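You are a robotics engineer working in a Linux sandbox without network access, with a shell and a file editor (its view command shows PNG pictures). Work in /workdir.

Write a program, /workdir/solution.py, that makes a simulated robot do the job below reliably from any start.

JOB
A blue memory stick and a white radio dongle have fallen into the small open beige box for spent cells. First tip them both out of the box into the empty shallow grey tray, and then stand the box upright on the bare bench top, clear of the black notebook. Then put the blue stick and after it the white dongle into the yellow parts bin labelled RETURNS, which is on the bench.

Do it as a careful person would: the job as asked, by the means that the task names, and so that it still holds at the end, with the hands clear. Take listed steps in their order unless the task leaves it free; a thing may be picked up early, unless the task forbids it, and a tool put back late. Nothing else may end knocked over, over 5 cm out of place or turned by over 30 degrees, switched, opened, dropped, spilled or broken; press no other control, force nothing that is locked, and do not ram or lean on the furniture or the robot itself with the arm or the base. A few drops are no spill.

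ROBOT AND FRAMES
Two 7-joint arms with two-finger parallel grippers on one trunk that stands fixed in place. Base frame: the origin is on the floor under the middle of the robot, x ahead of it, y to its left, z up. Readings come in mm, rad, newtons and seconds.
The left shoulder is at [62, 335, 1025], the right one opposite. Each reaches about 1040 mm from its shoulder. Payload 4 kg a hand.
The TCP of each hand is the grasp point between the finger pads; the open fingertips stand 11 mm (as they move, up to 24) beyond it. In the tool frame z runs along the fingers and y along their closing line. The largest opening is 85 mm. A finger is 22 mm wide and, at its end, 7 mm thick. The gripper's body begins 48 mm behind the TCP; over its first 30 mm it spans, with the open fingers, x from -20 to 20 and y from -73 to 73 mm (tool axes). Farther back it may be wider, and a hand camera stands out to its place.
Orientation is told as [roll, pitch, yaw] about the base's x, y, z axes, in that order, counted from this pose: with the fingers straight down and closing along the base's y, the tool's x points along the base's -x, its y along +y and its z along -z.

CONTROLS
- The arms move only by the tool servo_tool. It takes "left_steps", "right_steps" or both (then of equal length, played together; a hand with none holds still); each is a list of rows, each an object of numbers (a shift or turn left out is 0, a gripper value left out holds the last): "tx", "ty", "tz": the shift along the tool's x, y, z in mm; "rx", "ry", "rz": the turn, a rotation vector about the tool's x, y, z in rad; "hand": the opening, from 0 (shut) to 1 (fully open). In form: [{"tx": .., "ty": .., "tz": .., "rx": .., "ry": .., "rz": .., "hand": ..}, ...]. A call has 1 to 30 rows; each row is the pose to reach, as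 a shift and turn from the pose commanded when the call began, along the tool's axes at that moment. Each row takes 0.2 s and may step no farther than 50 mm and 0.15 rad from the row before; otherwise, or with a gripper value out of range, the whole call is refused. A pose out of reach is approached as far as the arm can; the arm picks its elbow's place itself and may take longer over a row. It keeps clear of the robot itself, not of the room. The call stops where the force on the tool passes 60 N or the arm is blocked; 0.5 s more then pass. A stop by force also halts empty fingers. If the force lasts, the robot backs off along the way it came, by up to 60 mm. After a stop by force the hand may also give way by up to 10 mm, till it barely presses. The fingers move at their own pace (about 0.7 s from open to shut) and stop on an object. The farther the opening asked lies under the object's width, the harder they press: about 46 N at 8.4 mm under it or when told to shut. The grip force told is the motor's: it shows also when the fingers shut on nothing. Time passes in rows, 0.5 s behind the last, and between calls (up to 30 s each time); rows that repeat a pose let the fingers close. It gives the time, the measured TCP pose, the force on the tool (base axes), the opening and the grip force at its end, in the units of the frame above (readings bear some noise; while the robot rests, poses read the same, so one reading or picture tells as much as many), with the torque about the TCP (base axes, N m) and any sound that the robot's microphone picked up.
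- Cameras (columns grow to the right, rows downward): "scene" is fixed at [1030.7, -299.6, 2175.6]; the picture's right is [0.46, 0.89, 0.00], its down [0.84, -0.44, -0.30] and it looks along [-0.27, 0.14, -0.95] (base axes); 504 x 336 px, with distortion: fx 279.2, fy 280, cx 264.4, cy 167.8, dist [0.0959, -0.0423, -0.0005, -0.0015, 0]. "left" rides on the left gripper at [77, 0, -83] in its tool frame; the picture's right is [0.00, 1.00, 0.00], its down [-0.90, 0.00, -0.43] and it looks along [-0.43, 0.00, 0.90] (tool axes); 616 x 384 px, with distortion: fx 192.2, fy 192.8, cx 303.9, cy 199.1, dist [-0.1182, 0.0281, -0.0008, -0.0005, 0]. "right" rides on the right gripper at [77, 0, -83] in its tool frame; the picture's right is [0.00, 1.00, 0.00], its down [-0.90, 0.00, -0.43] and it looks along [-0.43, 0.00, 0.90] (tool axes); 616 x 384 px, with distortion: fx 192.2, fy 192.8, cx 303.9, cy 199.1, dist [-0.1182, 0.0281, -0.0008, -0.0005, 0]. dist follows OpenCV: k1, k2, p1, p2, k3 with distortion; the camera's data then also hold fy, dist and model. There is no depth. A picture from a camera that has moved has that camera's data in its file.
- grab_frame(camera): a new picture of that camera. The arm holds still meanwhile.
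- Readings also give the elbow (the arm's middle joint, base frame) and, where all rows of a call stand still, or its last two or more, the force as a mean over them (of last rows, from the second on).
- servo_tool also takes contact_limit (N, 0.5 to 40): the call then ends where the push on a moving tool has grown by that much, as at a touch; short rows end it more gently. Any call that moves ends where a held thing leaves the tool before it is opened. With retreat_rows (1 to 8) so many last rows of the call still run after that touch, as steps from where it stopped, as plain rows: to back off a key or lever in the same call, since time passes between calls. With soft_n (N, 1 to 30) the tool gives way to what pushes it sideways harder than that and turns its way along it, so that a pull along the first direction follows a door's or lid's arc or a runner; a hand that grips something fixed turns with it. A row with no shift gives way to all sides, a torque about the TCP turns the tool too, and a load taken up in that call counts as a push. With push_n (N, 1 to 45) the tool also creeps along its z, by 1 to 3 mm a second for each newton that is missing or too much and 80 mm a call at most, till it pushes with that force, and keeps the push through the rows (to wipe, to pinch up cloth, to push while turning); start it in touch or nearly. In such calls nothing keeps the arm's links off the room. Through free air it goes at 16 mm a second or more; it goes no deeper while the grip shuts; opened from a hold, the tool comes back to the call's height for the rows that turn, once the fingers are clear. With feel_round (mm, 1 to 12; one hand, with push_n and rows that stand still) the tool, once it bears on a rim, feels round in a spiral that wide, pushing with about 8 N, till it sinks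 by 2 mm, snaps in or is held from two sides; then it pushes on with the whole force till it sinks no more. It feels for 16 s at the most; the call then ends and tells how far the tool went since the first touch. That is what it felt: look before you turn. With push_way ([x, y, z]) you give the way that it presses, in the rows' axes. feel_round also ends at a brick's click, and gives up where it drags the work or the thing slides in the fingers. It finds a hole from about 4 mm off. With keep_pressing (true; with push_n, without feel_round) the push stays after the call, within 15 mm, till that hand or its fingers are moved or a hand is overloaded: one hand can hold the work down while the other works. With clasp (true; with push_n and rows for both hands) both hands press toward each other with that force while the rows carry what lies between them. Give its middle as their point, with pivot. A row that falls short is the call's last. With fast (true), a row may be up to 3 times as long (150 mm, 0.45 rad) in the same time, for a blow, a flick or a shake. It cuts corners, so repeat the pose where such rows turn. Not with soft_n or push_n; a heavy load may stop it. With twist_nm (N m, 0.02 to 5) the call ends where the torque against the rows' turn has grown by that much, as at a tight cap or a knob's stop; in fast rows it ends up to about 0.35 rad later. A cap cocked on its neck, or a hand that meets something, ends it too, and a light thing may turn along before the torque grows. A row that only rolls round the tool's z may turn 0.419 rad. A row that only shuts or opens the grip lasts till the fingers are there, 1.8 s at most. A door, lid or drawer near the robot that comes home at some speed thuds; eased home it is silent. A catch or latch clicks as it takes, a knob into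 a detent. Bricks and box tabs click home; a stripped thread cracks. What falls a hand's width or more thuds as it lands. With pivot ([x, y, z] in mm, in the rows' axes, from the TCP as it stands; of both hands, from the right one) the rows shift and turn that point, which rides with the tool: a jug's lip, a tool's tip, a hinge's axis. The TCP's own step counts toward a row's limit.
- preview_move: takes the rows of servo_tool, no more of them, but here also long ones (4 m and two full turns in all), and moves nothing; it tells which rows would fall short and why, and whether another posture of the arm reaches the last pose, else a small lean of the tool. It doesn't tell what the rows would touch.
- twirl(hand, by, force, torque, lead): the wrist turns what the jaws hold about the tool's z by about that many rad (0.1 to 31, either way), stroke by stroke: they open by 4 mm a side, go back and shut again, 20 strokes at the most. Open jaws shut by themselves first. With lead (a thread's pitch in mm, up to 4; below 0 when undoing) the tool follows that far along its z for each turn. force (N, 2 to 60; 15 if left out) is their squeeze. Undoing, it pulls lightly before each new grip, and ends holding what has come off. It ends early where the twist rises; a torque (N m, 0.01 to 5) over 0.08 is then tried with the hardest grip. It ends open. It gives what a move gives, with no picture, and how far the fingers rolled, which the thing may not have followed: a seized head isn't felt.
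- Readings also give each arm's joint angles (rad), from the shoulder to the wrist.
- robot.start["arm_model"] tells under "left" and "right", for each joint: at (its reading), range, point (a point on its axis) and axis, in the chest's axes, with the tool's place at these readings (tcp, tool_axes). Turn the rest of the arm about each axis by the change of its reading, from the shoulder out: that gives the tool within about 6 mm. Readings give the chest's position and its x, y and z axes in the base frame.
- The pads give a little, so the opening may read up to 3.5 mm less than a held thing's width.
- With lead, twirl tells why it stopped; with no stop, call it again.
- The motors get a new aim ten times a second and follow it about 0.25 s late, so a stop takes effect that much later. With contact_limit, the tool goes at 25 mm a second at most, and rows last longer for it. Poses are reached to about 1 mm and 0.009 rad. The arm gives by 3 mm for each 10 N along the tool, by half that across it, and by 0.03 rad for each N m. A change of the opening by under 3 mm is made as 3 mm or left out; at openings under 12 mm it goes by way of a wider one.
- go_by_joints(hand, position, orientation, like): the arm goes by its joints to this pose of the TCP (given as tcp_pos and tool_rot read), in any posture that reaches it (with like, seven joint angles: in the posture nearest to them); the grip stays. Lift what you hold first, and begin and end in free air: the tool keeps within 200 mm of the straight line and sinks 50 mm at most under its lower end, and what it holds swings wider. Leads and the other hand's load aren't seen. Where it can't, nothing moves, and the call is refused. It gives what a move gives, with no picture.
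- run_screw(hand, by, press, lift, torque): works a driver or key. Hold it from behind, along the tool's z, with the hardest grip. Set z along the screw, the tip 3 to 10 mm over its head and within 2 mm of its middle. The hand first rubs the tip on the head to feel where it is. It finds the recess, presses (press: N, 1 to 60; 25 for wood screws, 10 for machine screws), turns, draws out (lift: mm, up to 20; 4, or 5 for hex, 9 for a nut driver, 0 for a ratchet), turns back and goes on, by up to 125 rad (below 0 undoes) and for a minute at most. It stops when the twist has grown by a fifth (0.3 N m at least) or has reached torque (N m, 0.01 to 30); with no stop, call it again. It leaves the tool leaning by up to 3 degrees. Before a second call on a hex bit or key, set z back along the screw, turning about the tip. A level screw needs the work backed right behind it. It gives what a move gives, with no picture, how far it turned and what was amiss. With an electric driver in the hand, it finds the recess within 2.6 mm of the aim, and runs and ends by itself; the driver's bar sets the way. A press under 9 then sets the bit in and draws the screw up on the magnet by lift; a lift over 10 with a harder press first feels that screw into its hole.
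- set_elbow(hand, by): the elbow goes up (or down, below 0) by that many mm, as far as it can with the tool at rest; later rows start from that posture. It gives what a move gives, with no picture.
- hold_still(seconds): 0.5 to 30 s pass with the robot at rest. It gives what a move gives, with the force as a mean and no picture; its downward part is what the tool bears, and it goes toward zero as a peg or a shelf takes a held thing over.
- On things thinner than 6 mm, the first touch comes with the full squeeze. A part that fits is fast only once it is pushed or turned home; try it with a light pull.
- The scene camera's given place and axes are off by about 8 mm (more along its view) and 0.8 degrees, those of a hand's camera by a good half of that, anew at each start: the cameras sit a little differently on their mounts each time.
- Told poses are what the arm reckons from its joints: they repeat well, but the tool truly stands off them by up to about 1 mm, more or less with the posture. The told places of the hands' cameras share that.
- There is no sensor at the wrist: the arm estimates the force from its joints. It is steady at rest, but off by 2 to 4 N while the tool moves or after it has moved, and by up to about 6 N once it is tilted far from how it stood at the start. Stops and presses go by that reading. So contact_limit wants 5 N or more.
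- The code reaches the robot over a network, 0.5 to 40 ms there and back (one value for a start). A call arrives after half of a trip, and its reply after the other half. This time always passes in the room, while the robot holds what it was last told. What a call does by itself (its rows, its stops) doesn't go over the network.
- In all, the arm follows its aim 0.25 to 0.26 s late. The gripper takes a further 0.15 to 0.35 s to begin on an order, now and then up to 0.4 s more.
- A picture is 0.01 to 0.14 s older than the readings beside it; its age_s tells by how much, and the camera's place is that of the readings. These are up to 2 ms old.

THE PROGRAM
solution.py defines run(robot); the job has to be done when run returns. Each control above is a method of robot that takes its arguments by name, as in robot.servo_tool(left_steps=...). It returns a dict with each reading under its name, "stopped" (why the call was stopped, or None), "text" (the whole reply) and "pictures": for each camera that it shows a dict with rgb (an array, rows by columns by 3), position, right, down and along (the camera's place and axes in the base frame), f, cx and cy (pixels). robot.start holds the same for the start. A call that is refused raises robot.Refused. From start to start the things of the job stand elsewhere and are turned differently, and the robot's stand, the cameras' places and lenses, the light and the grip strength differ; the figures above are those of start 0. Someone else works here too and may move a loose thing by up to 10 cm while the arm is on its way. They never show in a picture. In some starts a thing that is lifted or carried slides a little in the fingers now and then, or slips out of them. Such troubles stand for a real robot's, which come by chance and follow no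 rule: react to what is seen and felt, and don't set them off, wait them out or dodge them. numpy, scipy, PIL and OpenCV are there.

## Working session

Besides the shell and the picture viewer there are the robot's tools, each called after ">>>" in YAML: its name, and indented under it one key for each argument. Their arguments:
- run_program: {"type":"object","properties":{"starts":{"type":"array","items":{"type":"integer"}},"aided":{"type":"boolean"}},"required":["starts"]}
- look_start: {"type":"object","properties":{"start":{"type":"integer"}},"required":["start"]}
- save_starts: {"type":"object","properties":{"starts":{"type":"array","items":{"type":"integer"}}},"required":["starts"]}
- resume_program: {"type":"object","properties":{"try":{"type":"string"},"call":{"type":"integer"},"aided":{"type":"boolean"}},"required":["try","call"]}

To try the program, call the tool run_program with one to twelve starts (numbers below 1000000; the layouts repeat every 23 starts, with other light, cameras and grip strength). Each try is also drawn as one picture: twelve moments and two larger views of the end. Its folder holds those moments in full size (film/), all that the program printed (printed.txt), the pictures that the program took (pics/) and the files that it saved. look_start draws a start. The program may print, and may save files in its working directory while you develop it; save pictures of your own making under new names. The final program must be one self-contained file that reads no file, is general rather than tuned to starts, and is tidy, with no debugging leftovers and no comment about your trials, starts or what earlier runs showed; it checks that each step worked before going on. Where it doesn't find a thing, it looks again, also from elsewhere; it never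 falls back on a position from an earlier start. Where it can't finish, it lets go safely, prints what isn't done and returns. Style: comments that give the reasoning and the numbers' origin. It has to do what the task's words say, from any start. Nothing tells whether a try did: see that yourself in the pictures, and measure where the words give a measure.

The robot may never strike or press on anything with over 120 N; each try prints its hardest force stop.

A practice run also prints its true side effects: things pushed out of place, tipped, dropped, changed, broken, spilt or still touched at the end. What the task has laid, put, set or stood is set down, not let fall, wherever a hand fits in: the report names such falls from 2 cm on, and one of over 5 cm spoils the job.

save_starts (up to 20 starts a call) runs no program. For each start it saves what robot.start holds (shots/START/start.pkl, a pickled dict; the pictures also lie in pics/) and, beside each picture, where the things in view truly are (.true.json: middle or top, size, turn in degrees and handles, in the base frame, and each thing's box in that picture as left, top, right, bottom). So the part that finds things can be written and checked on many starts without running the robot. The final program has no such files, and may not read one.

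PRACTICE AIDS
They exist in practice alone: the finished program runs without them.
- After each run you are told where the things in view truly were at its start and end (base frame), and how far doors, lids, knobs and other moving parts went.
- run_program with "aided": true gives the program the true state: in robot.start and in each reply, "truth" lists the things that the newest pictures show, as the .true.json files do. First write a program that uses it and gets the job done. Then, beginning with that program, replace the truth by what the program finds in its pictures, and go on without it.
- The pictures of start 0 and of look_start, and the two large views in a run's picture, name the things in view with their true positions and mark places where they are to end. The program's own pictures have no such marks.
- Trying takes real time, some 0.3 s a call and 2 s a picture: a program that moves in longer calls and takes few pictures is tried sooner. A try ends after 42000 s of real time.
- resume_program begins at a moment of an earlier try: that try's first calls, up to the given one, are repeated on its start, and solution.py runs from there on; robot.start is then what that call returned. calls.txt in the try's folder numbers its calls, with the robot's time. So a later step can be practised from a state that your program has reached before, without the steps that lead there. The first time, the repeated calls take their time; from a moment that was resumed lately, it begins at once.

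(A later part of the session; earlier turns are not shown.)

View /workdir/m1.png

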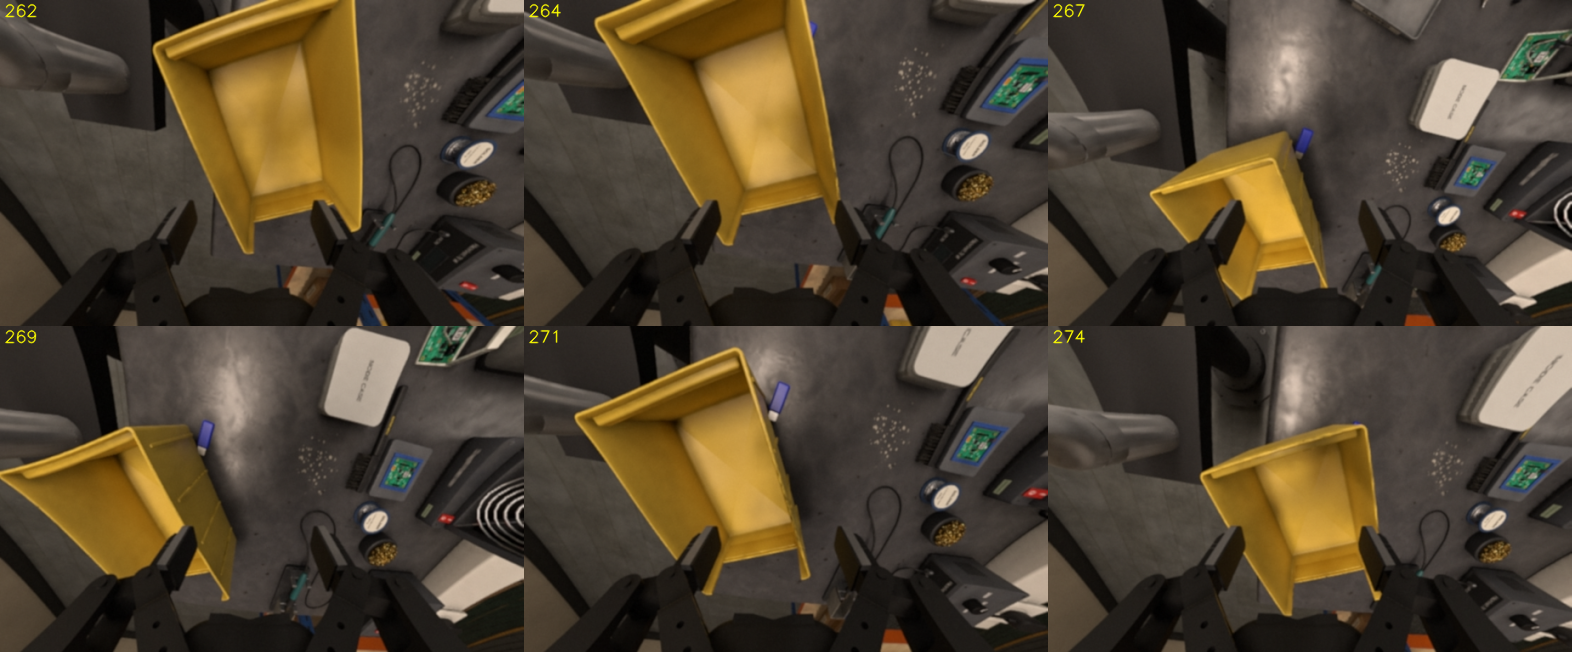

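```bash
cd /workdir && cat src/i_job.py
```

```text
# ---------------------------------------------------------------------------------------------
# The box: tipping it out and standing it on the bench
# ---------------------------------------------------------------------------------------------
# The box is held by its long walls, high up and toward its back, where the palm clears the rim.
BOX_GRIP = (-14, 0, 38)

# The course of a pour: the box's tilt, the height of its lowest point over the bench (the tray's
# rim is at 14), and how far its lip stays short of the aim. Between 90 and 128 degrees the items
# slide out; then the box draws back from whatever may still lean on its lip.
POUR = [(75, 45, 24), (90, 20, 34), (108, 18, 36), (128, 18, 36),
        (128, 25, 46), (122, 55, 46), (80, 60, 24)]


def pouring(aim, twist, tilt, height, short):
    """The box's pose in a pour along the x axis of `aim`. Twisted on its own axis, it pours over
    a corner of its rim, which funnels both items to one spot."""
    lip = np.array([BOX[0] / 2 - 3, -np.sign(twist) * (BOX[1] / 2 - 3), BOX[2]])
    tipped = turn("y", tilt) @ turn("z", twist) @ shift(*-lip)
    lowest = apply(tipped, corners(BOX - [4, 4, 0], (0, 0, BOX[2] / 2)))[:, 2].min()
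    return aim @ shift(-short, 0, height - lowest) @ tipped


def backed_off(grasp):
    return shift(z=25) @ grasp @ shift(z=-55)


class BoxWork(Workplace):
    """Taking the box, pouring it out and standing it on the bench."""

    def __init__(self, robot):
        super().__init__(robot)
        self.porter = "left"    # the hand that works the box
        self.aims = []          # those of the pours begun so far
        self.poured = False

    def plan_pours(self, hand, grip):
        """Pours as (cost, aim, twist), the best first: along the tray and at its middle, with
        room for box and hand, with leeway in the joints, and unlike those tried before."""
        tray, plans = self.places["tray"], []
        points = np.vstack([hand_points(BOX[1]), apply(inverse(grip), outside_of("box"))])
        blocks = self.standing(["tray", "box"]) + self.clutter()
        for heading, twist in itertools.product(range(0, 360, 10), (-38, -24, 24, 38)):
            for ahead, aside in ((0, 0), (12, 0), (6, -13), (6, 13)):
                aim = level(*tray[:2, 3], self.bench, heading) @ shift(ahead, aside)
                poses = [pouring(aim, twist, *stage) @ grip for stage in POUR]
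                ease = leeway(hand, poses)
                room = clearances(poses[:5], points, blocks).min() if ease > 0 else 0
                if room > 5:
                    cost = (abs(wrap(heading - yaw_of(tray), 180)) / 2 + 38 - abs(twist)
                            + 2 * np.hypot(ahead, aside) + 3 * max(20 - room, 0)
                            + 60 * max(0.25 - ease, 0)
                            + 30 * sum(apart(aim, tried)[1] < 15 for tried in self.aims))
                    plans.append((cost, aim, twist))
                if room > 20 or ease < -0.1:
                    break
        dbg("plans", hand, len(plans), min([p[0] for p in plans], default=0))  # dev
        return sorted(plans, key=lambda plan: plan[0])

    def porters(self):
        """The hands in the order in which they try for the box: the nearer one first, unless the
        other can pour much better."""
        def cost(hand):
            plans = [(0,)] if self.poured else self.plan_pours(hand, tool(BOX_GRIP, 0, -48))
            return (plans[0][0] if plans else np.inf) + 30 * (hand != self.nearer("box"))
        return sorted(SIDE, key=cost)

    def approach_box(self):
        """Brings a hand in front of the box, and gives the grasp and the box's pose in it. For a
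        pour the hand must lean far back, to stay above the bench when the box is tipped."""
        box, blocks = self.places["box"], self.bench_top() + self.standing(["box"])
        pitches = (-35, -20, 0, 20) if self.poured else (-50, -48, -46, -44, -42, -35)
        for hand, pitch, flip in itertools.product(self.porters(), pitches, (0, 180)):
            grip = tool(BOX_GRIP, 0, pitch)
            grasp = box @ turn("z", flip) @ grip
            before = backed_off(grasp)
            high = within_reach(hand, shift(z=self.bench + 240 - before[2, 3]) @ before)
            if (clearances([before, grasp], hand_points(FULL_OPEN), blocks).min() > 6
                    and leeway(hand, [high, before, grasp]) > 0.02):
                # So near the shoulder a long straight move would wind up the first joint.
                for each in SIDE:
                    self.rest(each)
                self.grip(hand, FULL_OPEN)
                self.by_joints(hand, high)
                if self.go(hand, before, [grasp, shift(z=32) @ grasp]):
                    self.porter = hand
                    dbg("grasp", hand, pitch, flip)  # dev
                    return grasp, inverse(grip)
        raise Setback("no hand finds a way to the box")

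    def take_box(self):
        self.locate("box", self.nearer("box"))
        grasp, held = self.approach_box()
        hand, box = self.porter, self.places["box"]
        SPY.tag = "boxpre"  # dev
        # The rim shows at a grazing angle from here, but well enough to tell if it has been moved.
        seen, score = fit_rim([self.look(hand)], BOX, box)
        dbg("pre", score, apart(seen, box)[0])  # dev
        if score < 0.35 or apart(seen, box)[0] > 9:
            raise Setback("the box is no longer where it was")
        bumped = self.slide(hand, grasp, contact_limit=BUMP)
        if bumped or abs(self.grip(hand, BOX[1] - 9) - BOX[1]) > 4:
            self.release_box()
            raise Setback("the fingers missed the box")
        self.loads[hand] = "box", held
        self.slide(hand, shift(z=32) @ grasp)

    def held_box(self):
        """Looks how the box sits in the fingers by now; gives the tool's pose in its frame."""
        tool_pose, held = self.pose(self.porter), self.loads[self.porter][1]
        SPY.tag = "held"  # dev
        seen, score = fit_back_wall(self.look(self.porter), tool_pose @ held)
        check_held(seen, score, apart(seen, tool_pose @ held))  # dev
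        # The fit is good to about 3 mm; less than that is no slide.
        if score > 0.5 and apart(seen, tool_pose @ held)[0] > 3:
            self.loads[self.porter] = "box", inverse(tool_pose) @ seen
        return inverse(self.loads[self.porter][1])

    def release_box(self):
        self.loads.pop(self.porter, None)
        self.grip(self.porter, FULL_OPEN)
        self.straight(self.porter, backed_off(self.pose(self.porter)), 12)

    def pour(self):
        hand = self.porter
        self.held_box()
        if self.bin_seems_moved(self.locate("tray", hand)):
            self.locate("bin", hand)
        grip = self.held_box()
        for _, aim, twist in self.plan_pours(hand, grip)[:15]:
            poses = [pouring(aim, twist, *stage) @ grip for stage in POUR]
            if self.go(hand, poses[0], poses[1:], self.clutter()):
                break
        else:
            raise Setback(f"the {hand} hand finds no way to pour into the tray")
        self.aims.append(aim)
        dbg("pour", yaw_of(aim) % 360, twist, wrap(yaw_of(aim) - yaw_of(self.places["tray"]), 180), apply(inverse(aim), self.places["tray"][:3, 3])[:2], leeway(hand, poses))  # dev
        for last, stage in zip(POUR, POUR[1:]):
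            self.poured = stage[0] > 90 or self.poured
            # While the items slide, the box turns by 1.5 degrees a row: they come out gently.
            grip, angle = self.held_box(), 1.5 if stage[0] > last[0] >= 90 else 4.0
            marks = [pouring(aim, twist, *between) @ grip
                     for between in np.linspace(last, stage, 4)[1:]]
            self.drive(hand, chain([self.pose(hand), *marks], 6, angle))

    def plan_stands(self, grip):
        """Poses for the box on the bare bench, the best first: with room all round, out of the
        way of the work at tray and bin, easy for the arm, and near."""
        hand, (plane, room) = self.porter, self.bare
        spots, room = plane[::12, ::12].reshape(-1, 3), room[::12, ::12].ravel()
        points, blocks, plans = self.bulk(hand), self.standing() + self.clutter(), []
        room = np.minimum(room, gaps(spots, blocks))
        aside = gaps(spots, self.standing(["notebook"]))
        merits = np.minimum(room, 100) + np.minimum(aside, 200) / 3
        blocks, now = blocks + self.other_arm(hand), self.wound_yaw_now(hand)
        # The box's corners lie 57 mm from its middle.
        for k, yaw in itertools.product(np.flatnonzero(room > 60), range(-90, 91, 15)):
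            stand = level(*spots[k, :2], self.bench, yaw)
            poses = [stand @ grip, backed_off(stand @ grip)]
            ease = leeway(hand, poses)
            hand_room = clearances(poses, points, blocks).min() if ease > 0.08 else 0
            if hand_room > 10:
                turning = abs(self.wound_yaws(hand, poses[0])[0] - now)
                plans.append((merits[k] + min(hand_room, 40) / 2 + 60 * min(ease, 0.3)
                              - 0.05 * turning - 0.03 * apart(stand, self.pose(hand))[0], stand))
        return [stand for _, stand in sorted(plans, key=lambda plan: -plan[0])]

    def lower_box(self, grip, stand):
        """Where there is room, the box travels upright and low, as one carries any open box."""
        hand, box = self.porter, self.pose(self.porter) @ inverse(grip)
        points, blocks = self.bulk(hand), self.obstacles(hand) + self.clutter()
        for turned in sorted(range(-60, 61, 15), key=abs):
            upright = level(*box[:2, 3], self.bench + 40, yaw_of(stand) + turned) @ grip
            if (box[2, 3] > self.bench + 60 and clearances([upright], points, blocks)[0] > 12
                    and leeway(hand, [upright]) > 0.2 and leeway(hand, [upright, stand @ grip]) > 0
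                    and self.go(hand, upright, avoid=self.clutter())):
                dbg("upright", turned, yaw_of(stand))  # dev
                return

    def carry_box_aside(self):
        """Brings the box over a bare part of the bench; gives the pose in which it is to stand."""
        hand, grip = self.porter, self.held_box()
        stands = self.plan_stands(grip)
        if stands:
            self.lower_box(grip, stands[0])
        for stand in stands[:8]:
            if self.go(hand, shift(z=35) @ stand @ grip, [stand @ grip], self.clutter()):
                dbg("spot", stand[:3, 3], yaw_of(stand), len(stands))  # dev
                return stand
        raise Setback(f"the {hand} hand finds no bare place for the box")

    def stand_box(self):
        if not self.loads:
            self.take_box()
        hand, stand = self.porter, self.carry_box_aside()
        grip = self.held_box()
        # The box is levelled where it hangs, and then lowered until the bench bears it.
        height = (self.pose(hand) @ inverse(grip))[2, 3] - self.bench
        marks = [self.pose(hand)] + [shift(z=z) @ stand @ grip for z in (min(height, 15), -12)]
        touched = self.drive(hand, chain(marks, 2.0, 1.0), contact_limit=TOUCH)
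        self.places["box"] = self.pose(hand) @ inverse(grip)
        dbg("down", touched, self.places["box"][2, 3] - self.bench)  # dev
        if not touched:
            raise Setback("the box has not met the bench")
        self.release_box()
        self.rest(hand)
        hand = self.nearer("box")
        self.locate("box", hand)
        box, notebook = self.places["box"], block(self.places["notebook"], NOTEBOOK)
        foot = apply(box, corners(BOX * [1, 1, 0]))[:, 2] - self.bench
        if np.abs(foot).max() > 6 or clearances([box], outside_of("box"), [notebook]) < 15:
            plane, room = self.bare
            room[np.linalg.norm(plane - stand[:3, 3], axis=-1) < 70] = 0    # not there again
            raise Setback("the box does not stand clear on the bare bench")
        self.rest(hand)


# ---------------------------------------------------------------------------------------------
# The stick and the dongle
# ---------------------------------------------------------------------------------------------
def underside(name, pose):
    """The heights of an item's lowest corner and of the highest one on its lower face."""
    heights = np.sort(apply(pose, corners(BODY[name]))[:, 2])
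    return heights[0], heights[3]


class Job(BoxWork):
    """The steps of the job. Each looks before it acts and checks afterwards, so that after a
    setback it can simply begin again."""

    def __init__(self, robot):
        super().__init__(robot)
        self.taken = set()      # the items that have been in the fingers

    @property
    def picker(self):
        """The hand that works the items."""
        return self.nearer("bin")

    def items_in_tray(self, hand):
        """Four close views from all round show how the items lie, and the tray exactly. With the
        box in the hand they are taken from higher up, and look past it at each half of the tray."""
        height, offsets = 140, [(60, 0), (15, 65), (-25, 0), (15, -65)]
        if hand in self.loads:
            height, offsets = 195, [(30, 0), (0, 70), (-25, 0), (0, -70)]
        for _ in range(3):
            last = self.places["tray"][:2, 3]
            SPY.tag = "items"  # dev
            views = self.look_down(hand, last, height, offsets)
            tray = find_tray(views, self.bench, last, np.array([30, 30]))
            check("tray", tray)  # dev
            if tray is not None:
                self.places["tray"], self.bench = tray, tray[2, 3] - RIM_GLOW
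                found = find_items(views, tray @ shift(z=TRAY_FLOOR - RIM_GLOW), TRAY[:2] / 2)
                for name in BODY: check(name, found.get(name))  # dev
                return self.with_hidden(found)
            self.locate("tray", hand)
        raise Setback("the tray does not show in the close views")

    def with_hidden(self, found):
        """Where one item shows alone, and well off the tray's floor, the other lies under it."""
        if len(found) == 1:
            (name, pose), = found.items()
            other, = BODY.keys() - {name}
            floor = self.bench + TRAY_FLOOR
            if underside(name, pose)[1] > floor + 5 and other not in self.taken:
                found[other] = level(*pose[:2, 3], floor + BODY[other][2] / 2, yaw_of(pose))
        return found

    def items_in_bin(self):
        """Both views are taken from over the bin's floor, so that its walls hide none of it."""
        bin_pose = self.places["bin"]
        SPY.tag = "inbin"  # dev
        views = self.look_down(self.picker, bin_pose[:2, 3], 265, [(55, -25), (40, 30)])
        found = find_items(views, bin_pose @ shift(z=BIN_FLOOR), BIN[:2] / 2 - BIN_WALL)
        for name in BODY: check(name, found.get(name))  # dev
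        self.places.update(found)
        return found

    def items_on_bench(self, place):
        """Items that have fallen near this place, beside tray and bin."""
        SPY.tag = "stray"  # dev
        views = self.look_down(self.picker, place, 190, [(70, 0), (20, 75), (-30, 0), (20, -75)])
        for view in views:
            view.hide(apply(self.places["bin"], skin(BIN, (0, 0, BIN[2] / 2), 30)), 2)
        found = find_items(views, level(*place[:2], self.bench), np.array([90, 90]))
        for name in BODY: check(name, found.get(name))  # dev
        return found

    def tip_out(self):
        if not self.poured:
            if not self.loads:
                self.take_box()
            self.pour()
        found = self.items_in_tray(self.porter)
        for name, pose in found.items(): dbg("landed", name, apply(inverse(self.aims[-1]), pose[:3, 3]), wrap(yaw_of(pose) - yaw_of(self.aims[-1]), 180))  # dev
        if len(found) < 2:
            self.poured = False
            raise Setback("stick and dongle are not both in the tray")

    def ground_under(self, name):
        for support, height in (("tray", TRAY_FLOOR), ("notebook", NOTEBOOK[2])):
            if self.lies_in(name, support):
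                return self.bench + height
        return self.bench

    def pinch(self, name, others):
        """Picks an item up between the fingertips; tells whether they had room for that. Next to
        a high wall the hand leans away from it."""
        hand, item = self.picker, self.places[name]
        blocks = walls(self.places["tray"] @ shift(z=-RIM_GLOW), TRAY, TRAY_WALL)
        blocks += [solid(self.places[other], BODY[other]) for other in others]
        around = self.standing(["tray", "notebook"])
        options = [option for option in pinches(name, item, self.ground_under(name), blocks)
                   if option[1] > 0][:40]
        for lean, option in itertools.product((0, 15, -15, 30, -30), options):
            merit, room, pinch, opening, width = option
            tips = shift(z=tip_length(width))
            leaning = (shift(z=FINGER[0] / 2 * np.sin(np.radians(abs(lean))))
                       @ pinch @ tips @ turn("y", lean) @ inverse(tips))
            now = self.pose(hand)
            both = leaning, leaning @ turn("z", 180)
            for grasp in sorted(both, key=lambda pose: apart(pose, now)[1]):
                above = shift(z=35) @ grasp
                if (clearances([above, grasp], hand_points(opening), around).min() > 6
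                        and leeway(hand, [above, grasp]) > 0.03):
                    self.grip(hand, opening)
                    if self.go(hand, above, [grasp]):
                        dbg("pinch", name, lean, merit, room, opening, width)  # dev
                        self.close_on(name, grasp, opening, width)
                        return True
        return False

    def close_on(self, name, grasp, opening, width):
        hand = self.picker
        self.slide(hand, shift(z=16) @ grasp)
        if self.slide(hand, grasp, 2.0, contact_limit=TOUCH):
            dbg("touch", self.pose(hand)[2, 3] - grasp[2, 3])  # dev
            if self.pose(hand)[2, 3] - grasp[2, 3] > 2:
                raise Setback(f"a finger came down on something beside the {name}")
            self.straight(hand, shift(z=2) @ self.pose(hand))
        grasp = self.pose(hand)
        # The fingers are told only a little less than the width: squeezed hard, so small a thing
        # would shoot away if it slipped.
        for aim in np.arange(width - 3.5, 0, -3.5):
            self.grip(hand, aim)
            dbg("closed", aim, self.opening(hand), self.readings[hand + "_grasp_force"])  # dev
            if self.squeezes(hand):
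                break
        else:
            self.grip(hand, opening)
            raise Setback(f"the fingers missed the {name}")
        self.loads[hand] = name, inverse(grasp) @ self.places[name]
        self.taken.add(name)
        self.slide(hand, shift(z=35) @ grasp, 10)

    def set_down(self, down):
        """Lowers the held item to the pose `down` until it touches, lets go and rises again."""
        hand, above = self.picker, self.pose(self.picker)
        name, held = self.loads[hand]
        # An item that hangs aslant swings flat between the pads with less force than a touch, so
        # the way down has to reach on to where the fingertips meet the floor.
        lowest, tips = (apply(down, points)[:, 2].min()
                        for points in (self.bulk(hand), hand_points(self.opening(hand))))
        deepest = shift(z=lowest - tips - 12) @ down
        bumped = self.slide(hand, shift(z=22) @ down, 10, contact_limit=BUMP)
        if bumped or not self.slide(hand, deepest, 1.5, contact_limit=TOUCH):
            self.slide(hand, above)
            raise Setback(f"the {name} has not come down where it should")
        dbg("down", self.pose(hand)[2, 3] - down[2, 3])  # dev
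        self.places[name] = self.pose(hand) @ held
        del self.loads[hand]
        self.grip(hand, self.opening(hand) + 8)
        self.slide(hand, above, 15)

    def go_over(self, container, floor, blocks, rise, stances):
        """Goes over the place in the bin or the tray where the hand and its item have most room,
        and gives the hand's pose down there."""
        hand, poses = self.picker, []
        points = np.vstack([self.bulk(hand), hand_points(self.opening(hand) + 8)])
        points = points[points[:, 2] > -135]
        for yaw, pitch in stances:
            height = floor - apply(tool((0, 0, 0), yaw, pitch), points)[:, 2].min()
            poses += [self.places[container] @ tool((x, y, height), yaw, pitch)
                      for x in np.linspace(-0.26, 0.26, 7) * SIZES[container][0]
                      for y in np.linspace(-0.2, 0.2, 13) * SIZES[container][1]]
        room = np.concatenate([clearances(some, points, blocks)
                               for some in np.split(np.array(poses), len(stances))])
        for k in np.argsort(-room)[:100]:
            down, above = poses[k], shift(z=rise) @ poses[k]
            if room[k] > 2 and leeway(hand, [above, down]) > 0.05 and self.go(hand, above, [down]):
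                dbg("place", room[k], six_of(inverse(self.places[container]) @ down @ DOWN))  # dev
                return down
        raise Setback(f"the hand finds no way into the {container}")

    def go_over_bin(self):
        """The hand is wider than the bin and its camera stands far out, so it fits in only when
        it is turned askew and pitched a little."""
        blocks = bin_walls(self.places["bin"])
        if self.holds(self.picker, "dongle"):
            blocks.append(solid(self.places["stick"], BODY["stick"] + [30, 10, 20]))
        stances = list(itertools.product((50, 65, 115, 130, 230, 245, 295, 310), (8, 14)))
        return self.go_over("bin", BIN_FLOOR, blocks, 140, stances)

    def lay_aside(self, other):
        """Lays the held item down in the tray, well away from the other one."""
        blocks = walls(self.places["tray"], TRAY, TRAY_WALL) + self.standing(["tray"])
        blocks.append(solid(self.places[other], BODY[other] + 10))
        stances = [(yaw, 0) for yaw in range(0, 360, 30)]
        self.set_down(self.go_over("tray", TRAY_FLOOR - RIM_GLOW, blocks, 40, stances))

    def draw_inward(self, name):
        """Draws an item out of a corner of the tray. One fingertip presses on its top. The other
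        stands lower, outside the opposite wall, lest the tray be dragged along. Then they close."""
        hand, tray, item = self.picker, self.places["tray"], self.places[name]
        across = apply(inverse(tray), item[:3, 3])[1]
        top = apply(item, corners(BODY[name]))[:, 2].max()
        opening = abs(across) + TRAY[1] / 2 + 2
        slant = np.degrees(np.arcsin((top - self.bench - 6) / opening))
        press = (level(*item[:2, 3], top, yaw_of(tray) + 180 * (across < 0))
                 @ turn("x", slant) @ shift(0, -opening / 2 - 1, tip_length(opening)) @ DOWN)
        self.grip(hand, opening)
        for press in (press, press @ turn("z", 180)):
            if (clearances([press], self.bulk(hand), self.standing(["tray"]))[0] > 2
                    and self.go(hand, shift(z=20) @ press, [press])):
                self.slide(hand, shift(z=-4) @ press, 1.5, contact_limit=TOUCH)
                dbg("press", self.pose(hand)[2, 3] - press[2, 3], self.readings[hand + "_force"])  # dev
                # As they close, the fingertips also grow longer, which gives them their hold.
                self.grip(hand, opening - 16)
                dbg("drawn", opening, self.opening(hand), self.readings[hand + "_force"])  # dev
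                self.straight(hand, shift(z=35) @ self.pose(hand), 5)
                return

    def search(self, name):
        """Looks for an item: in the tray, and, if it has slipped, round the place where it did.
        Gives the other items that lie with it."""
        self.grip(self.picker, FULL_OPEN)
        last = self.places.get(name, self.places["tray"])[:2, 3]
        ring = [last + 130 * np.array(way) for way in ((0, -1), (-1, 0), (0, 1), (1, 0))]
        looks = [lambda: self.items_in_tray(self.picker), self.items_in_bin]
        looks += [lambda place=place: self.items_on_bench(place) for place in (last, *ring)]
        for look in looks:
            found = look()
            if name in found:
                self.places.update(found)
                return found.keys() - {name}
        raise Trouble(f"I can't find the {name}")

    def covered(self, name, other):
        """Whether the other item lies on this one."""
        under = apply(self.places[name], skin(BODY[name], gap=3)) + [0, 0, 3]
        higher = underside(other, self.places[other])[1] > underside(name, self.places[name])[1] + 3
        return higher and gaps(under, [solid(self.places[other], BODY[other])]).min() < 0

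    def take_item(self, name):
        """Picks the item up, and first makes room round it if need be. Tells whether it is in
        the hand: it is not if it lies in the bin already."""
        for _ in range(4):
            others = self.search(name)
            if self.lies_in(name, "bin"):
                return False
            if not any(self.covered(name, other) for other in others) and self.pinch(name, others):
                return True
            # Within a body's length, the other item may be what bars the fingers.
            near = [other for other in others
                    if apart(self.places[name], self.places[other])[0] < 45]
            if near and self.pinch(near[0], [name]):
                self.lay_aside(name)
            elif self.lies_in(name, "tray"):
                self.draw_inward(name)
        raise Trouble(f"the fingers have no room at the {name}")

    def put_in_bin(self, name):
        hand = self.picker
        if self.loads and not self.holds(hand, name):
            self.lay_aside(name)
        self.locate("bin", hand)
        if not self.loads and not self.take_item(name):
            return
        down = self.go_over_bin()
        SPY.tag = "overbin"  # dev
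        if self.bin_seems_moved([self.look(hand)]):
            raise Setback("the bin is no longer where it was")
        self.set_down(down)
        self.grip(hand, FULL_OPEN)
        if name not in self.items_in_bin():
            raise Setback(f"the {name} does not show in the bin")

    def persist(self, step, *arguments):
        """Tries a step up to ten times. After a setback the empty hands go back to their rest."""
        for _ in range(10):
            try:
                return step(*arguments)
            except (Setback, self.robot.Refused) as setback:
                print(f"Setback: {setback}.")
                dbg("SETBACK", setback)  # dev
            for hand in SIDE:
                # Where the robot finds no way for that, the next try begins from where it is.
                with contextlib.suppress(self.robot.Refused):
                    if hand in self.loads:
                        self.unwind(hand)
                    else:
                        self.rest(hand)
        raise Trouble("ten tries at it have failed")

    def let_go(self):
        """Lowers whatever is held until it touches, opens, and takes the hands away. The box is
        stood upright on the bench if that can still be done."""
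        if self.holds(self.porter, "box"):
            with contextlib.suppress(Trouble, self.robot.Refused):
                self.stand_box()
        for hand in list(self.loads):
            lowest = apply(self.pose(hand), self.bulk(hand))[:, 2].min()
            down = shift(z=self.bench - lowest - 5) @ self.pose(hand)
            self.straight(hand, down, 4, contact_limit=TOUCH)
            self.grip(hand, self.opening(hand) + 15)
            del self.loads[hand]
        for hand in SIDE:
            self.rest(hand)


def run(robot):
    job = Job(robot)
    steps = [("look over the bench", job.survey),
             ("tip stick and dongle into the tray", job.tip_out),
             ("stand the box on the bare bench", job.stand_box),
             ("put the stick into the bin", job.put_in_bin, "stick"),
             ("put the dongle into the bin", job.put_in_bin, "dongle")]
    try:
        while steps:
            job.persist(*steps[0][1:])
            steps.pop(0)
        print("The job is done.")
    except Exception as trouble:    # whatever it was, the hands must not be left holding things
        _tb.print_exc()  # dev
        print(f"Stopped: {trouble}. Not done: " + "; ".join(step[0] for step in steps) + ".")
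        SPY.tag = "end"  # dev
        for camera in ("scene", "left", "right"): robot.grab_frame(camera=camera)  # dev
    try:
        job.let_go()
    except (Trouble, robot.Refused) as trouble:
        print(f"The hands could not be taken back to their rest: {trouble}.")
```

```bash
cd /workdir && cat src/d_plan.py
```

```text
# ---------------------------------------------------------------------------------------------
# Choosing a pinch on the stick or the dongle
# ---------------------------------------------------------------------------------------------
def solid(pose, size):
    """An obstacle: a block round the origin of `pose`."""
    return inverse(pose), np.asarray(size) / 2


def pinches(name, pose, ground, blocks):
    """Pinches from above as (merit, room, tool pose, opening, width), the best first. `room` is
    the least gap that the fingers keep while they come down and while they shut."""
    size = BODY[name]
    up = int(np.argmax(np.abs(pose[2, :3])))
    found = []
    for across in {0, 1, 2} - {up}:
        along = 3 - up - across
        heading = np.degrees(np.arctan2(pose[1, across], pose[0, across])) - 90
        flat = level(*pose[:3, 3], heading)
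        width = np.ptp(apply(inverse(flat) @ pose, corners(size))[:, 1])
        axis = apply(inverse(flat) @ pose, np.eye(3)[along])
        slope = axis[2] / axis[0]
        # A pinch across a slanting axis meets only edges; one from end to end meets the plug.
        flaw = 8 * abs(pose[2, across]) + (1.5 if across == 0 else 0)
        for opening in width + np.array([4.0, 6.0, 9.0, 13.0]):
            reach = (opening - width) / 2 + FINGER[1]
            sweep = np.vstack([skin((FINGER[0], reach, 0), (0, side * (width + reach) / 2, z), 2.4)
                               for side in (-1, 1) for z in (0, 7, 14)])
            for offset in np.arange(-1, 1.01, 0.125) * (size[along] / 2 + 1):
                inward = np.clip(offset, 4 - size[along] / 2, size[along] / 2 - 4)
                top = pose[2, 3] + slope * inward + size[up] / 2
                for tips in {max(ground + 1.8, top - depth) for depth in (12.0, 7.0, 5.0)}:
                    place = flat @ shift(offset, 0, tips - pose[2, 3])
                    room = min((opening - width) / 2, clearances([place], sweep, blocks)[0])
                    merit = (min(room, 2.0) * 2 + min(room, 5.0) + 0.6 * min(top - tips, 7.0)
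                             - 0.008 * offset ** 2 - 0.03 * abs(offset) - flaw)
                    grasp = place @ shift(z=tip_length(width)) @ DOWN
                    found.append((merit, room, grasp, opening, width))
    return sorted(found, key=lambda pinch: -pinch[0])
```

```bash
cd /workdir && cat src/a_base.py src/c_motion.py
```

```text
"""Tips a memory stick and a dongle out of a box into a tray, stands the box on the bare bench,
and puts first the stick and then the dongle into the yellow parts bin.

The hands' cameras do all the seeing. Each is calibrated against its own gripper, and the things
are found by fitting their known shapes to several views at once. Every move is checked against a
model of the hand and of what stands on the bench, and things are set down by touch.
"""
import contextlib
import copy
import itertools

import cv2
import numpy as np
from scipy import fft, ndimage, optimize
from scipy.spatial.transform import Rotation

# ---------------------------------------------------------------------------------------------
# The things, in mm. A thing's frame lies in the middle of its foot (stick and dongle: in the
# middle of the plastic body), with x along its length and z up.
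# ---------------------------------------------------------------------------------------------
BOX = np.array([90.0, 70.0, 60.0])
TRAY = np.array([120.0, 90.0, 14.0])
BIN = np.array([235.0, 150.0, 125.0])
NOTEBOOK = np.array([210.0, 155.0, 13.0])
BODY = {"stick": np.array([40.0, 18.0, 8.0]), "dongle": np.array([38.0, 19.0, 9.0])}
PLUG = {"stick": np.array([12.0, 12.0, 4.5]), "dongle": np.array([7.0, 12.0, 4.5])}     # at +x
TRAY_FLOOR, TRAY_WALL = 4.0, 2.5            # thicknesses
BIN_FLOOR, BIN_WALL = 4.0, 8.0              # the wall is reckoned with its ribs
BIN_FRONT = 68.0                            # height of the low, labelled end (at -x)
BIN_LEDGE = 16.0                            # the hanging ledge on the high end reaches in so far

# ---------------------------------------------------------------------------------------------
# The robot
# ---------------------------------------------------------------------------------------------
SIDE = {"left": 1.0, "right": -1.0}
SHOULDER = {hand: np.array([62.0, 335.0 * side, 1025.0]) for hand, side in SIDE.items()}
WRIST_BACK = 310.0      # from the TCP back to the wrist's bending joint (arm_model)
UPPER_ARM, FOREARM = 421.0, 314.0           # on from there to the shoulder (arm_model)
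ARM_REACH = 265.0, 722.0                    # the wrist's distance: elbow nearly shut, straight
FULL_OPEN = 85.0
FINGER = np.array([22.0, 7.5])              # a fingertip's width and thickness


# ---------------------------------------------------------------------------------------------
# Poses are 4 x 4 matrices; angles are in degrees.
# ---------------------------------------------------------------------------------------------
def frame(position=(0, 0, 0), axes=np.eye(3)):
    pose = np.eye(4)
    pose[:3, :3], pose[:3, 3] = axes, position
    return pose


def shift(x=0.0, y=0.0, z=0.0):
    return frame((x, y, z))


def turn(axis, degrees):
    return frame(axes=Rotation.from_euler(axis, degrees, degrees=True).as_matrix())


def nudge(six):
    """The pose of a shift (mm) and a rotation vector (rad)."""
    return frame(six[:3], cv2.Rodrigues(np.asarray(six[3:], float))[0])


def six_of(pose):
    return np.r_[pose[:3, 3], Rotation.from_matrix(pose[:3, :3]).as_rotvec()]


def inverse(pose):
    return frame(-pose[:3, :3].T @ pose[:3, 3], pose[:3, :3].T)


def apply(pose, points):
    return np.asarray(points, float) @ pose[:3, :3].T + pose[:3, 3]


def level(x, y, z, yaw=0.0):
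    return shift(x, y, z) @ turn("z", yaw)


def yaw_of(pose):
    return np.degrees(np.arctan2(pose[1, 0], pose[0, 0]))


def apart(a, b):
    """Distance (mm) and angle (degrees) between two poses."""
    six = six_of(inverse(a) @ b)
    return np.linalg.norm(six[:3]), np.degrees(np.linalg.norm(six[3:]))


def wrap(degrees, period=360.0):
    return (degrees + period / 2) % period - period / 2


DOWN = frame(axes=np.diag([-1.0, 1.0, -1.0]))       # the tool with its fingers straight down


def tool(position, yaw, pitch=0.0):
    """A tool pose. With a pitch above 0 the fingers swing under the camera, which rises."""
    return level(*position, yaw) @ turn("y", pitch) @ DOWN


def corners(size, middle=(0, 0, 0)):
    signs = np.array([[x, y, z] for x in (-1, 1) for y in (-1, 1) for z in (-1, 1)])
    return signs * np.asarray(size) / 2 + middle


def skin(size, middle=(0, 0, 0), gap=8.0):
    """Points all over the faces of a block."""
    axes = [np.linspace(-s / 2, s / 2, int(np.ceil(s / gap)) + 1) for s in size]
    points = np.stack(np.meshgrid(*axes), -1).reshape(-1, 3)
    return points[(np.abs(points) >= np.asarray(size) / 2 - 1e-6).any(1)] + middle


class Trouble(Exception):
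    """A step can't be done; the text tells why."""


class Setback(Trouble):
    """One try at a step has failed, and another may begin with a fresh look."""


# ---------------------------------------------------------------------------------------------
# Room for the hand
# ---------------------------------------------------------------------------------------------
def tip_length(opening):
    """How far the fingertips stand beyond the TCP: they swing on 57 mm links, from 11 mm when
    open to 24 mm when nearly shut."""
    return min(24.3, np.sqrt(57.15 ** 2 - (opening / 2 - 4.9) ** 2) - 32.0)


def hand_points(opening):
    """Points on the outside of hand and wrist in the tool frame, measured from side views."""
    tip, half = tip_length(opening), opening / 2
    parts = []
    for side in (-1, 1):
        parts.append(skin((*FINGER, 37), (0, side * (half + FINGER[1] / 2), tip - 18.5)))
        # The outer link runs from the finger's root out to the knuckle.
        root, knuckle = (half + 24, tip - 44), (63 + 0.125 * opening, -72)
        for y, z in np.linspace(root, knuckle, 9):
            parts.append([[x, side * y, z] for x in (-14, 0, 14)])
        parts.append([[x, side * y, -82] for x in (-14, 14) for y in (45, 58)])
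    parts.append(skin((40, 76, 52), (0, 0, -74), 19))                    # palm
    parts.append(skin((22, 30, 40), (-45, 0, -101)))                     # block facing the camera
    parts.append(apply(shift(80, 0, -98) @ turn("y", -25), skin((27, 28, 27), gap=7)))  # camera
    parts.append(skin((45, 92, 28), (63, 0, -162), 16))                  # housing on the wrist
    angles = np.radians(np.arange(0, 360, 30))
    for back, radius in [(b, 39) for b in range(100, 240, 20)] + [(b, 55) for b in (260, 310, 350)]:
        parts.append(np.c_[radius * np.cos(angles), radius * np.sin(angles), np.full(12, -back)])
    return np.vstack(parts)


def block(pose, size, foot=(0, 0, 0)):
    """An obstacle: a block that stands at `foot` in the frame `pose`."""
    return inverse(pose @ shift(*foot) @ shift(z=size[2] / 2)), np.asarray(size) / 2


def walls(pose, size, thickness):
    length, width, height = size
    x, y = (length - thickness) / 2, (width - thickness) / 2
    return ([block(pose, (length, thickness, height), (0, s * y, 0)) for s in (-1, 1)]
            + [block(pose, (thickness, width, height), (s * x, 0, 0)) for s in (-1, 1)])


def bin_walls(pose):
    return walls(pose, BIN, BIN_WALL)[:2] + [
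        block(pose, (BIN_WALL, BIN[1], BIN_FRONT), ((BIN_WALL - BIN[0]) / 2, 0, 0)),
        block(pose, (BIN_LEDGE, BIN[1], BIN[2]), ((BIN[0] - BIN_LEDGE) / 2, 0, 0))]


def gaps(points, blocks):
    """Each point's distance from the nearest block, below 0 inside one."""
    nearest = np.full(np.shape(points)[:-1], np.inf)
    for into, half in blocks:
        beyond = np.abs(apply(into, points)) - half
        outside = np.linalg.norm(np.maximum(beyond, 0), axis=-1)
        nearest = np.minimum(nearest, outside + np.minimum(beyond.max(-1), 0))
    return nearest


def clearances(poses, points, blocks):
    """For each pose, the least gap between the points that ride on it and the blocks."""
    poses = np.asarray(poses)
    placed = points @ poses[:, :3, :3].transpose(0, 2, 1) + poses[:, None, :3, 3]
    return gaps(placed, blocks).min(1)


# ---------------------------------------------------------------------------------------------
# Moving the arms
# ---------------------------------------------------------------------------------------------
ROW_MM, ROW_DEGREES = 35.0, 7.0     # a row may step 50 mm and 8.6 degrees
CALL_ROWS = 30


def swing_and_yaw(pose):
    """Splits a tool's orientation into a yaw and, after it, a lean (rotation vector)."""
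    fingers = pose[:3, 2]
    axis = np.cross([0, 0, -1.0], fingers)
    sine = np.linalg.norm(axis)
    swing = axis * np.arctan2(sine, -fingers[2]) / max(sine, 1e-9)
    return swing, yaw_of(nudge(np.r_[0, 0, 0, -swing]) @ pose @ DOWN)


def wrist_offset(hand, pose):
    return pose[:3, 3] - WRIST_BACK * pose[:3, 2] - SHOULDER[hand]


def within_reach(hand, pose, slack=0.0):
    """The pose, moved level toward the shoulder or away from it as far as the arm demands."""
    offset = wrist_offset(hand, pose)
    radius = np.hypot(*offset[:2])
    limits = np.add(ARM_REACH, [slack, -slack])
    nearest, farthest = np.sqrt(np.maximum(limits ** 2 - offset[2] ** 2, 0))
    return shift(*(offset[:2] * (np.clip(radius, nearest, farthest) / radius - 1))) @ pose


def posture(hand, pose):
    """The joint angles (rad) that give this pose with the elbow at its highest."""
    offset = wrist_offset(hand, pose)
    heading = np.arctan2(offset[1], offset[0])
    cosine = (offset @ offset - UPPER_ARM ** 2 - FOREARM ** 2) / (2 * UPPER_ARM * FOREARM)
    bend = np.arccos(np.clip(cosine, -1, 1))
    lean = (np.arctan2(np.hypot(*offset[:2]), offset[2])
            - np.arctan2(FOREARM * np.sin(bend), UPPER_ARM + FOREARM * np.cos(bend)))
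    wrist = Rotation.from_euler("ZY", [heading, lean + bend]).as_matrix().T @ pose[:3, :3]
    twist, roll = np.arctan2(wrist[1, 2], wrist[0, 2]), np.arctan2(-wrist[2, 1], wrist[2, 0])
    side = SIDE[hand]
    return np.array([-side * heading, lean, 0, bend, side * twist,
                     np.arccos(np.clip(wrist[2, 2], -1, 1)), side * roll])


def leeway(hand, poses):
    """How far (rad) the joints stay from their ends (arm_model) on a way through these poses.
    A straight elbow or wrist counts as an end, too: there the arm may fold the other way."""
    angles = np.abs(np.unwrap([posture(hand, pose) for pose in poses], axis=0))
    return min(3.05 - angles[:, [4, 6]].max(), 2.04 - angles[:, 5].max(),
               2.53 - angles[:, 3].max(), angles[:, [3, 5]].min() - 0.2)


def line(start, end, step=ROW_MM, angle=ROW_DEGREES):
    """Rows from start (left out) to end: straight, and turning the short way."""
    six = six_of(inverse(start) @ end)
    distance, degrees = apart(start, end)
    count = int(np.ceil(max(distance / step, degrees / angle, 1e-6)))
    return [start @ nudge(six * k / count) for k in range(1, count + 1)]


def chain(poses, step=ROW_MM, angle=ROW_DEGREES):
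    return [row for a, b in zip(poses, poses[1:]) for row in line(a, b, step, angle)]


class Arms:
    """The robot's readings and its moves, in poses of the base frame."""

    def __init__(self, robot):
        self.robot = robot
        self.readings = robot.start

    def pose(self, hand):
        axes = Rotation.from_euler("xyz", self.readings[hand + "_tool_rot"]).as_matrix()
        return frame(self.readings[hand + "_tcp_pos"], axes) @ DOWN

    def opening(self, hand):
        return float(np.clip(self.readings[hand + "_grip_width"], 0, FULL_OPEN))

    def squeezes(self, hand):
        """Whether the fingers press on something: about 15 N or more if so, under 2 N if not."""
        return self.readings[hand + "_grasp_force"] > 6 and self.opening(hand) > 3

    def _sixes(self, hand, poses):
        """The poses as shifts and turns from the tool's own. The turns run on past half a turn,
        since the robot goes from row to row by their difference."""
        back, sixes = inverse(self.pose(hand)), [np.zeros(6)]
        for pose in poses:
            six = six_of(back @ pose)
            other = six[3:] * (1 - 2 * np.pi / max(np.linalg.norm(six[3:]), 1e-9))
            six[3:] = min(six[3:], other, key=lambda v: np.linalg.norm(v - sixes[-1][3:]))
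            sixes.append(six)
        return sixes

    @staticmethod
    def _steps(hand, sixes):
        names = ("tx", "ty", "tz", "rx", "ry", "rz")
        return {hand + "_steps": [dict(zip(names, map(float, six))) for six in sixes]}

    def can_follow(self, hand, rows):
        """Asks the robot whether every row is in reach. A preview takes long rows, too."""
        sixes = self._sixes(hand, rows)
        picked = np.unique(np.linspace(1, len(rows), CALL_ROWS).round().astype(int))
        try:
            reply = self.robot.preview_move(**self._steps(hand, [sixes[k] for k in picked]))
        except self.robot.Refused:
            return False
        return "fall short" not in reply["text"]

    def follow(self, hand, rows, **options):
        """Runs the rows and one more at rest; gives the reason if the robot stopped early.
        Rather than twist its forearm, the arm swings its elbow out and down toward the bench. So
        a call ends after 0.3 rad of that twist, and the elbow is raised before the next one."""
        rows = list(rows) + [rows[-1]]
        while rows:
            self.raise_elbow(hand)
            sixes, steps, done = self._sixes(hand, rows), [], 0
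            twists = np.unwrap([posture(hand, pose)[4] for pose in (self.pose(hand), *rows)])
            for a, b, twist in zip(sixes, sixes[1:], twists - twists[0]):
                size = max(np.linalg.norm((b - a)[:3]) / 49, np.linalg.norm((b - a)[3:]) / 0.148)
                parts = list(np.linspace(a, b, int(size) + 2)[1:])
                if steps and (len(steps) + len(parts) > CALL_ROWS or abs(twist) > 0.3):
                    break
                steps, done = steps + parts, done + 1
            rows = rows[done:]
            self.readings = self.robot.servo_tool(**self._steps(hand, steps), **options)
            if self.readings["stopped"]:
                return self.readings["stopped"]
        return None

    def raise_elbow(self, hand):
        highest = SHOULDER[hand][2] + UPPER_ARM * np.cos(posture(hand, self.pose(hand))[1])
        sag = highest - self.readings[hand + "_elbow"][2]
        if sag > 10:        # the reckoning is good to about 5 mm
            dbg("sag", sag, self.readings[hand + "_joint angles"]); before = self.pose(hand)  # dev
            with contextlib.suppress(self.robot.Refused):
                self.readings = self.robot.set_elbow(hand=hand, by=float(sag))
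            dbg("raised", highest - self.readings[hand + "_elbow"][2], *apart(before, self.pose(hand)), self.readings["text"][:120])  # dev

    def straight(self, hand, goal, step=ROW_MM, **options):
        return self.follow(hand, line(self.pose(hand), goal, step), **options)

    def grip(self, hand, opening):
        """Drives the fingers toward an opening (mm) and gives the one that they reach."""
        row = {"hand": float(np.clip(opening / FULL_OPEN, 0, 1))}
        self.readings = self.robot.servo_tool(**{hand + "_steps": [row, row]})
        return self.opening(hand)

    def by_joints(self, hand, goal):
        """Goes to a pose in free air and brings the elbow up, wherever it has drifted."""
        self.readings = self.robot.go_by_joints(
            hand=hand, position=goal[:3, 3].tolist(), like=posture(hand, goal).tolist(),
            orientation=Rotation.from_matrix((goal @ DOWN)[:3, :3]).as_euler("xyz").tolist())

    def wound_yaws(self, hand, pose):
        """The yaws at which the last joint can give this orientation, the likelier first. That
        joint turns 350 degrees; its gap lies where the camera faces the shoulder."""
        offset = wrist_offset(hand, pose)
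        middle = np.degrees(np.arctan2(offset[1], offset[0])) + 180 * SIDE[hand]
        off = wrap(swing_and_yaw(pose)[1] - middle)
        return [middle + off] + ([middle + off - 360 * np.sign(off)] if abs(off) > 120 else [])

    def wound_yaw_now(self, hand):
        pose = self.pose(hand)
        offset = wrist_offset(hand, pose)
        last_joint = np.degrees(self.readings[hand + "_joint angles"][6])
        expected = np.degrees(np.arctan2(offset[1], offset[0])) + SIDE[hand] * (180 - last_joint)
        return expected + wrap(swing_and_yaw(pose)[1] - expected)

    def overwinds(self, hand, rows):
        """Whether the last joint would be turned on past half a turn. The arm might still follow
        by laying its elbow aside, but would then be stuck between the ends of its joints."""
        rolls = [self.readings[hand + "_joint angles"][6], *(posture(hand, row)[6] for row in rows)]
        return abs(np.unwrap(rolls)[-1]) > np.pi

    def ways(self, hand, goal):
        """Ways to the goal, as rows: straight first, then over ever higher cruising levels."""
        start = self.pose(hand)
        (swing0, _), (swing1, _) = swing_and_yaw(start), swing_and_yaw(goal)
        yaw0 = self.wound_yaw_now(hand)
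        for yaw1 in sorted(self.wound_yaws(hand, goal), key=lambda yaw: abs(yaw - yaw0)):
            top = max(start[2, 3], goal[2, 3])
            for height in [None] + [top + rise for rise in (0, 40, 80, 130, 180)]:
                a, b = start[:3, 3].copy(), goal[:3, 3].copy()
                if height is not None:
                    a[2] = b[2] = height
                turning = abs(yaw1 - yaw0) + np.degrees(np.linalg.norm(swing1 - swing0))
                count = int(np.ceil(max(np.linalg.norm(b - a) / ROW_MM, turning / ROW_DEGREES, 1)))
                cruise = []
                for t in np.linspace(0, 1, count + 1):
                    lean = nudge(np.r_[a + t * (b - a), swing0 + t * (swing1 - swing0)])
                    pose = lean @ turn("z", yaw0 + t * (yaw1 - yaw0)) @ DOWN
                    cruise.append(pose if height is None else within_reach(hand, pose))
                marks = [start] + [pose for pose in cruise if min(
                    sum(apart(pose, start)), sum(apart(pose, goal))) > 0.5] + [goal]
                yield chain(marks, ROW_MM + 5, ROW_DEGREES + 0.8)

    def route(self, hand, goal, points, blocks, then=(), margin=15.0):
        """The first way to the goal that keeps the points off the blocks and that the arm can
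        follow, with the rows `then` after it; None if there is none."""
        start = self.pose(hand)
        # Where the way begins or ends near a block, it need only keep that much room.
        ends = [min(margin, *clearances([start, goal], points, [b]) - 2.0) for b in blocks]
        asked = 0
        for rows in self.ways(hand, goal):
            dense = chain([start] + rows, 12.0, 4.0)
            free = all(clearances(dense, points, [b]).min() >= end for b, end in zip(blocks, ends))
            if free and not self.overwinds(hand, dense):
                if self.can_follow(hand, rows + list(then)):
                    return rows
                asked += 1
                if asked == 4:
                    break
        return None
```

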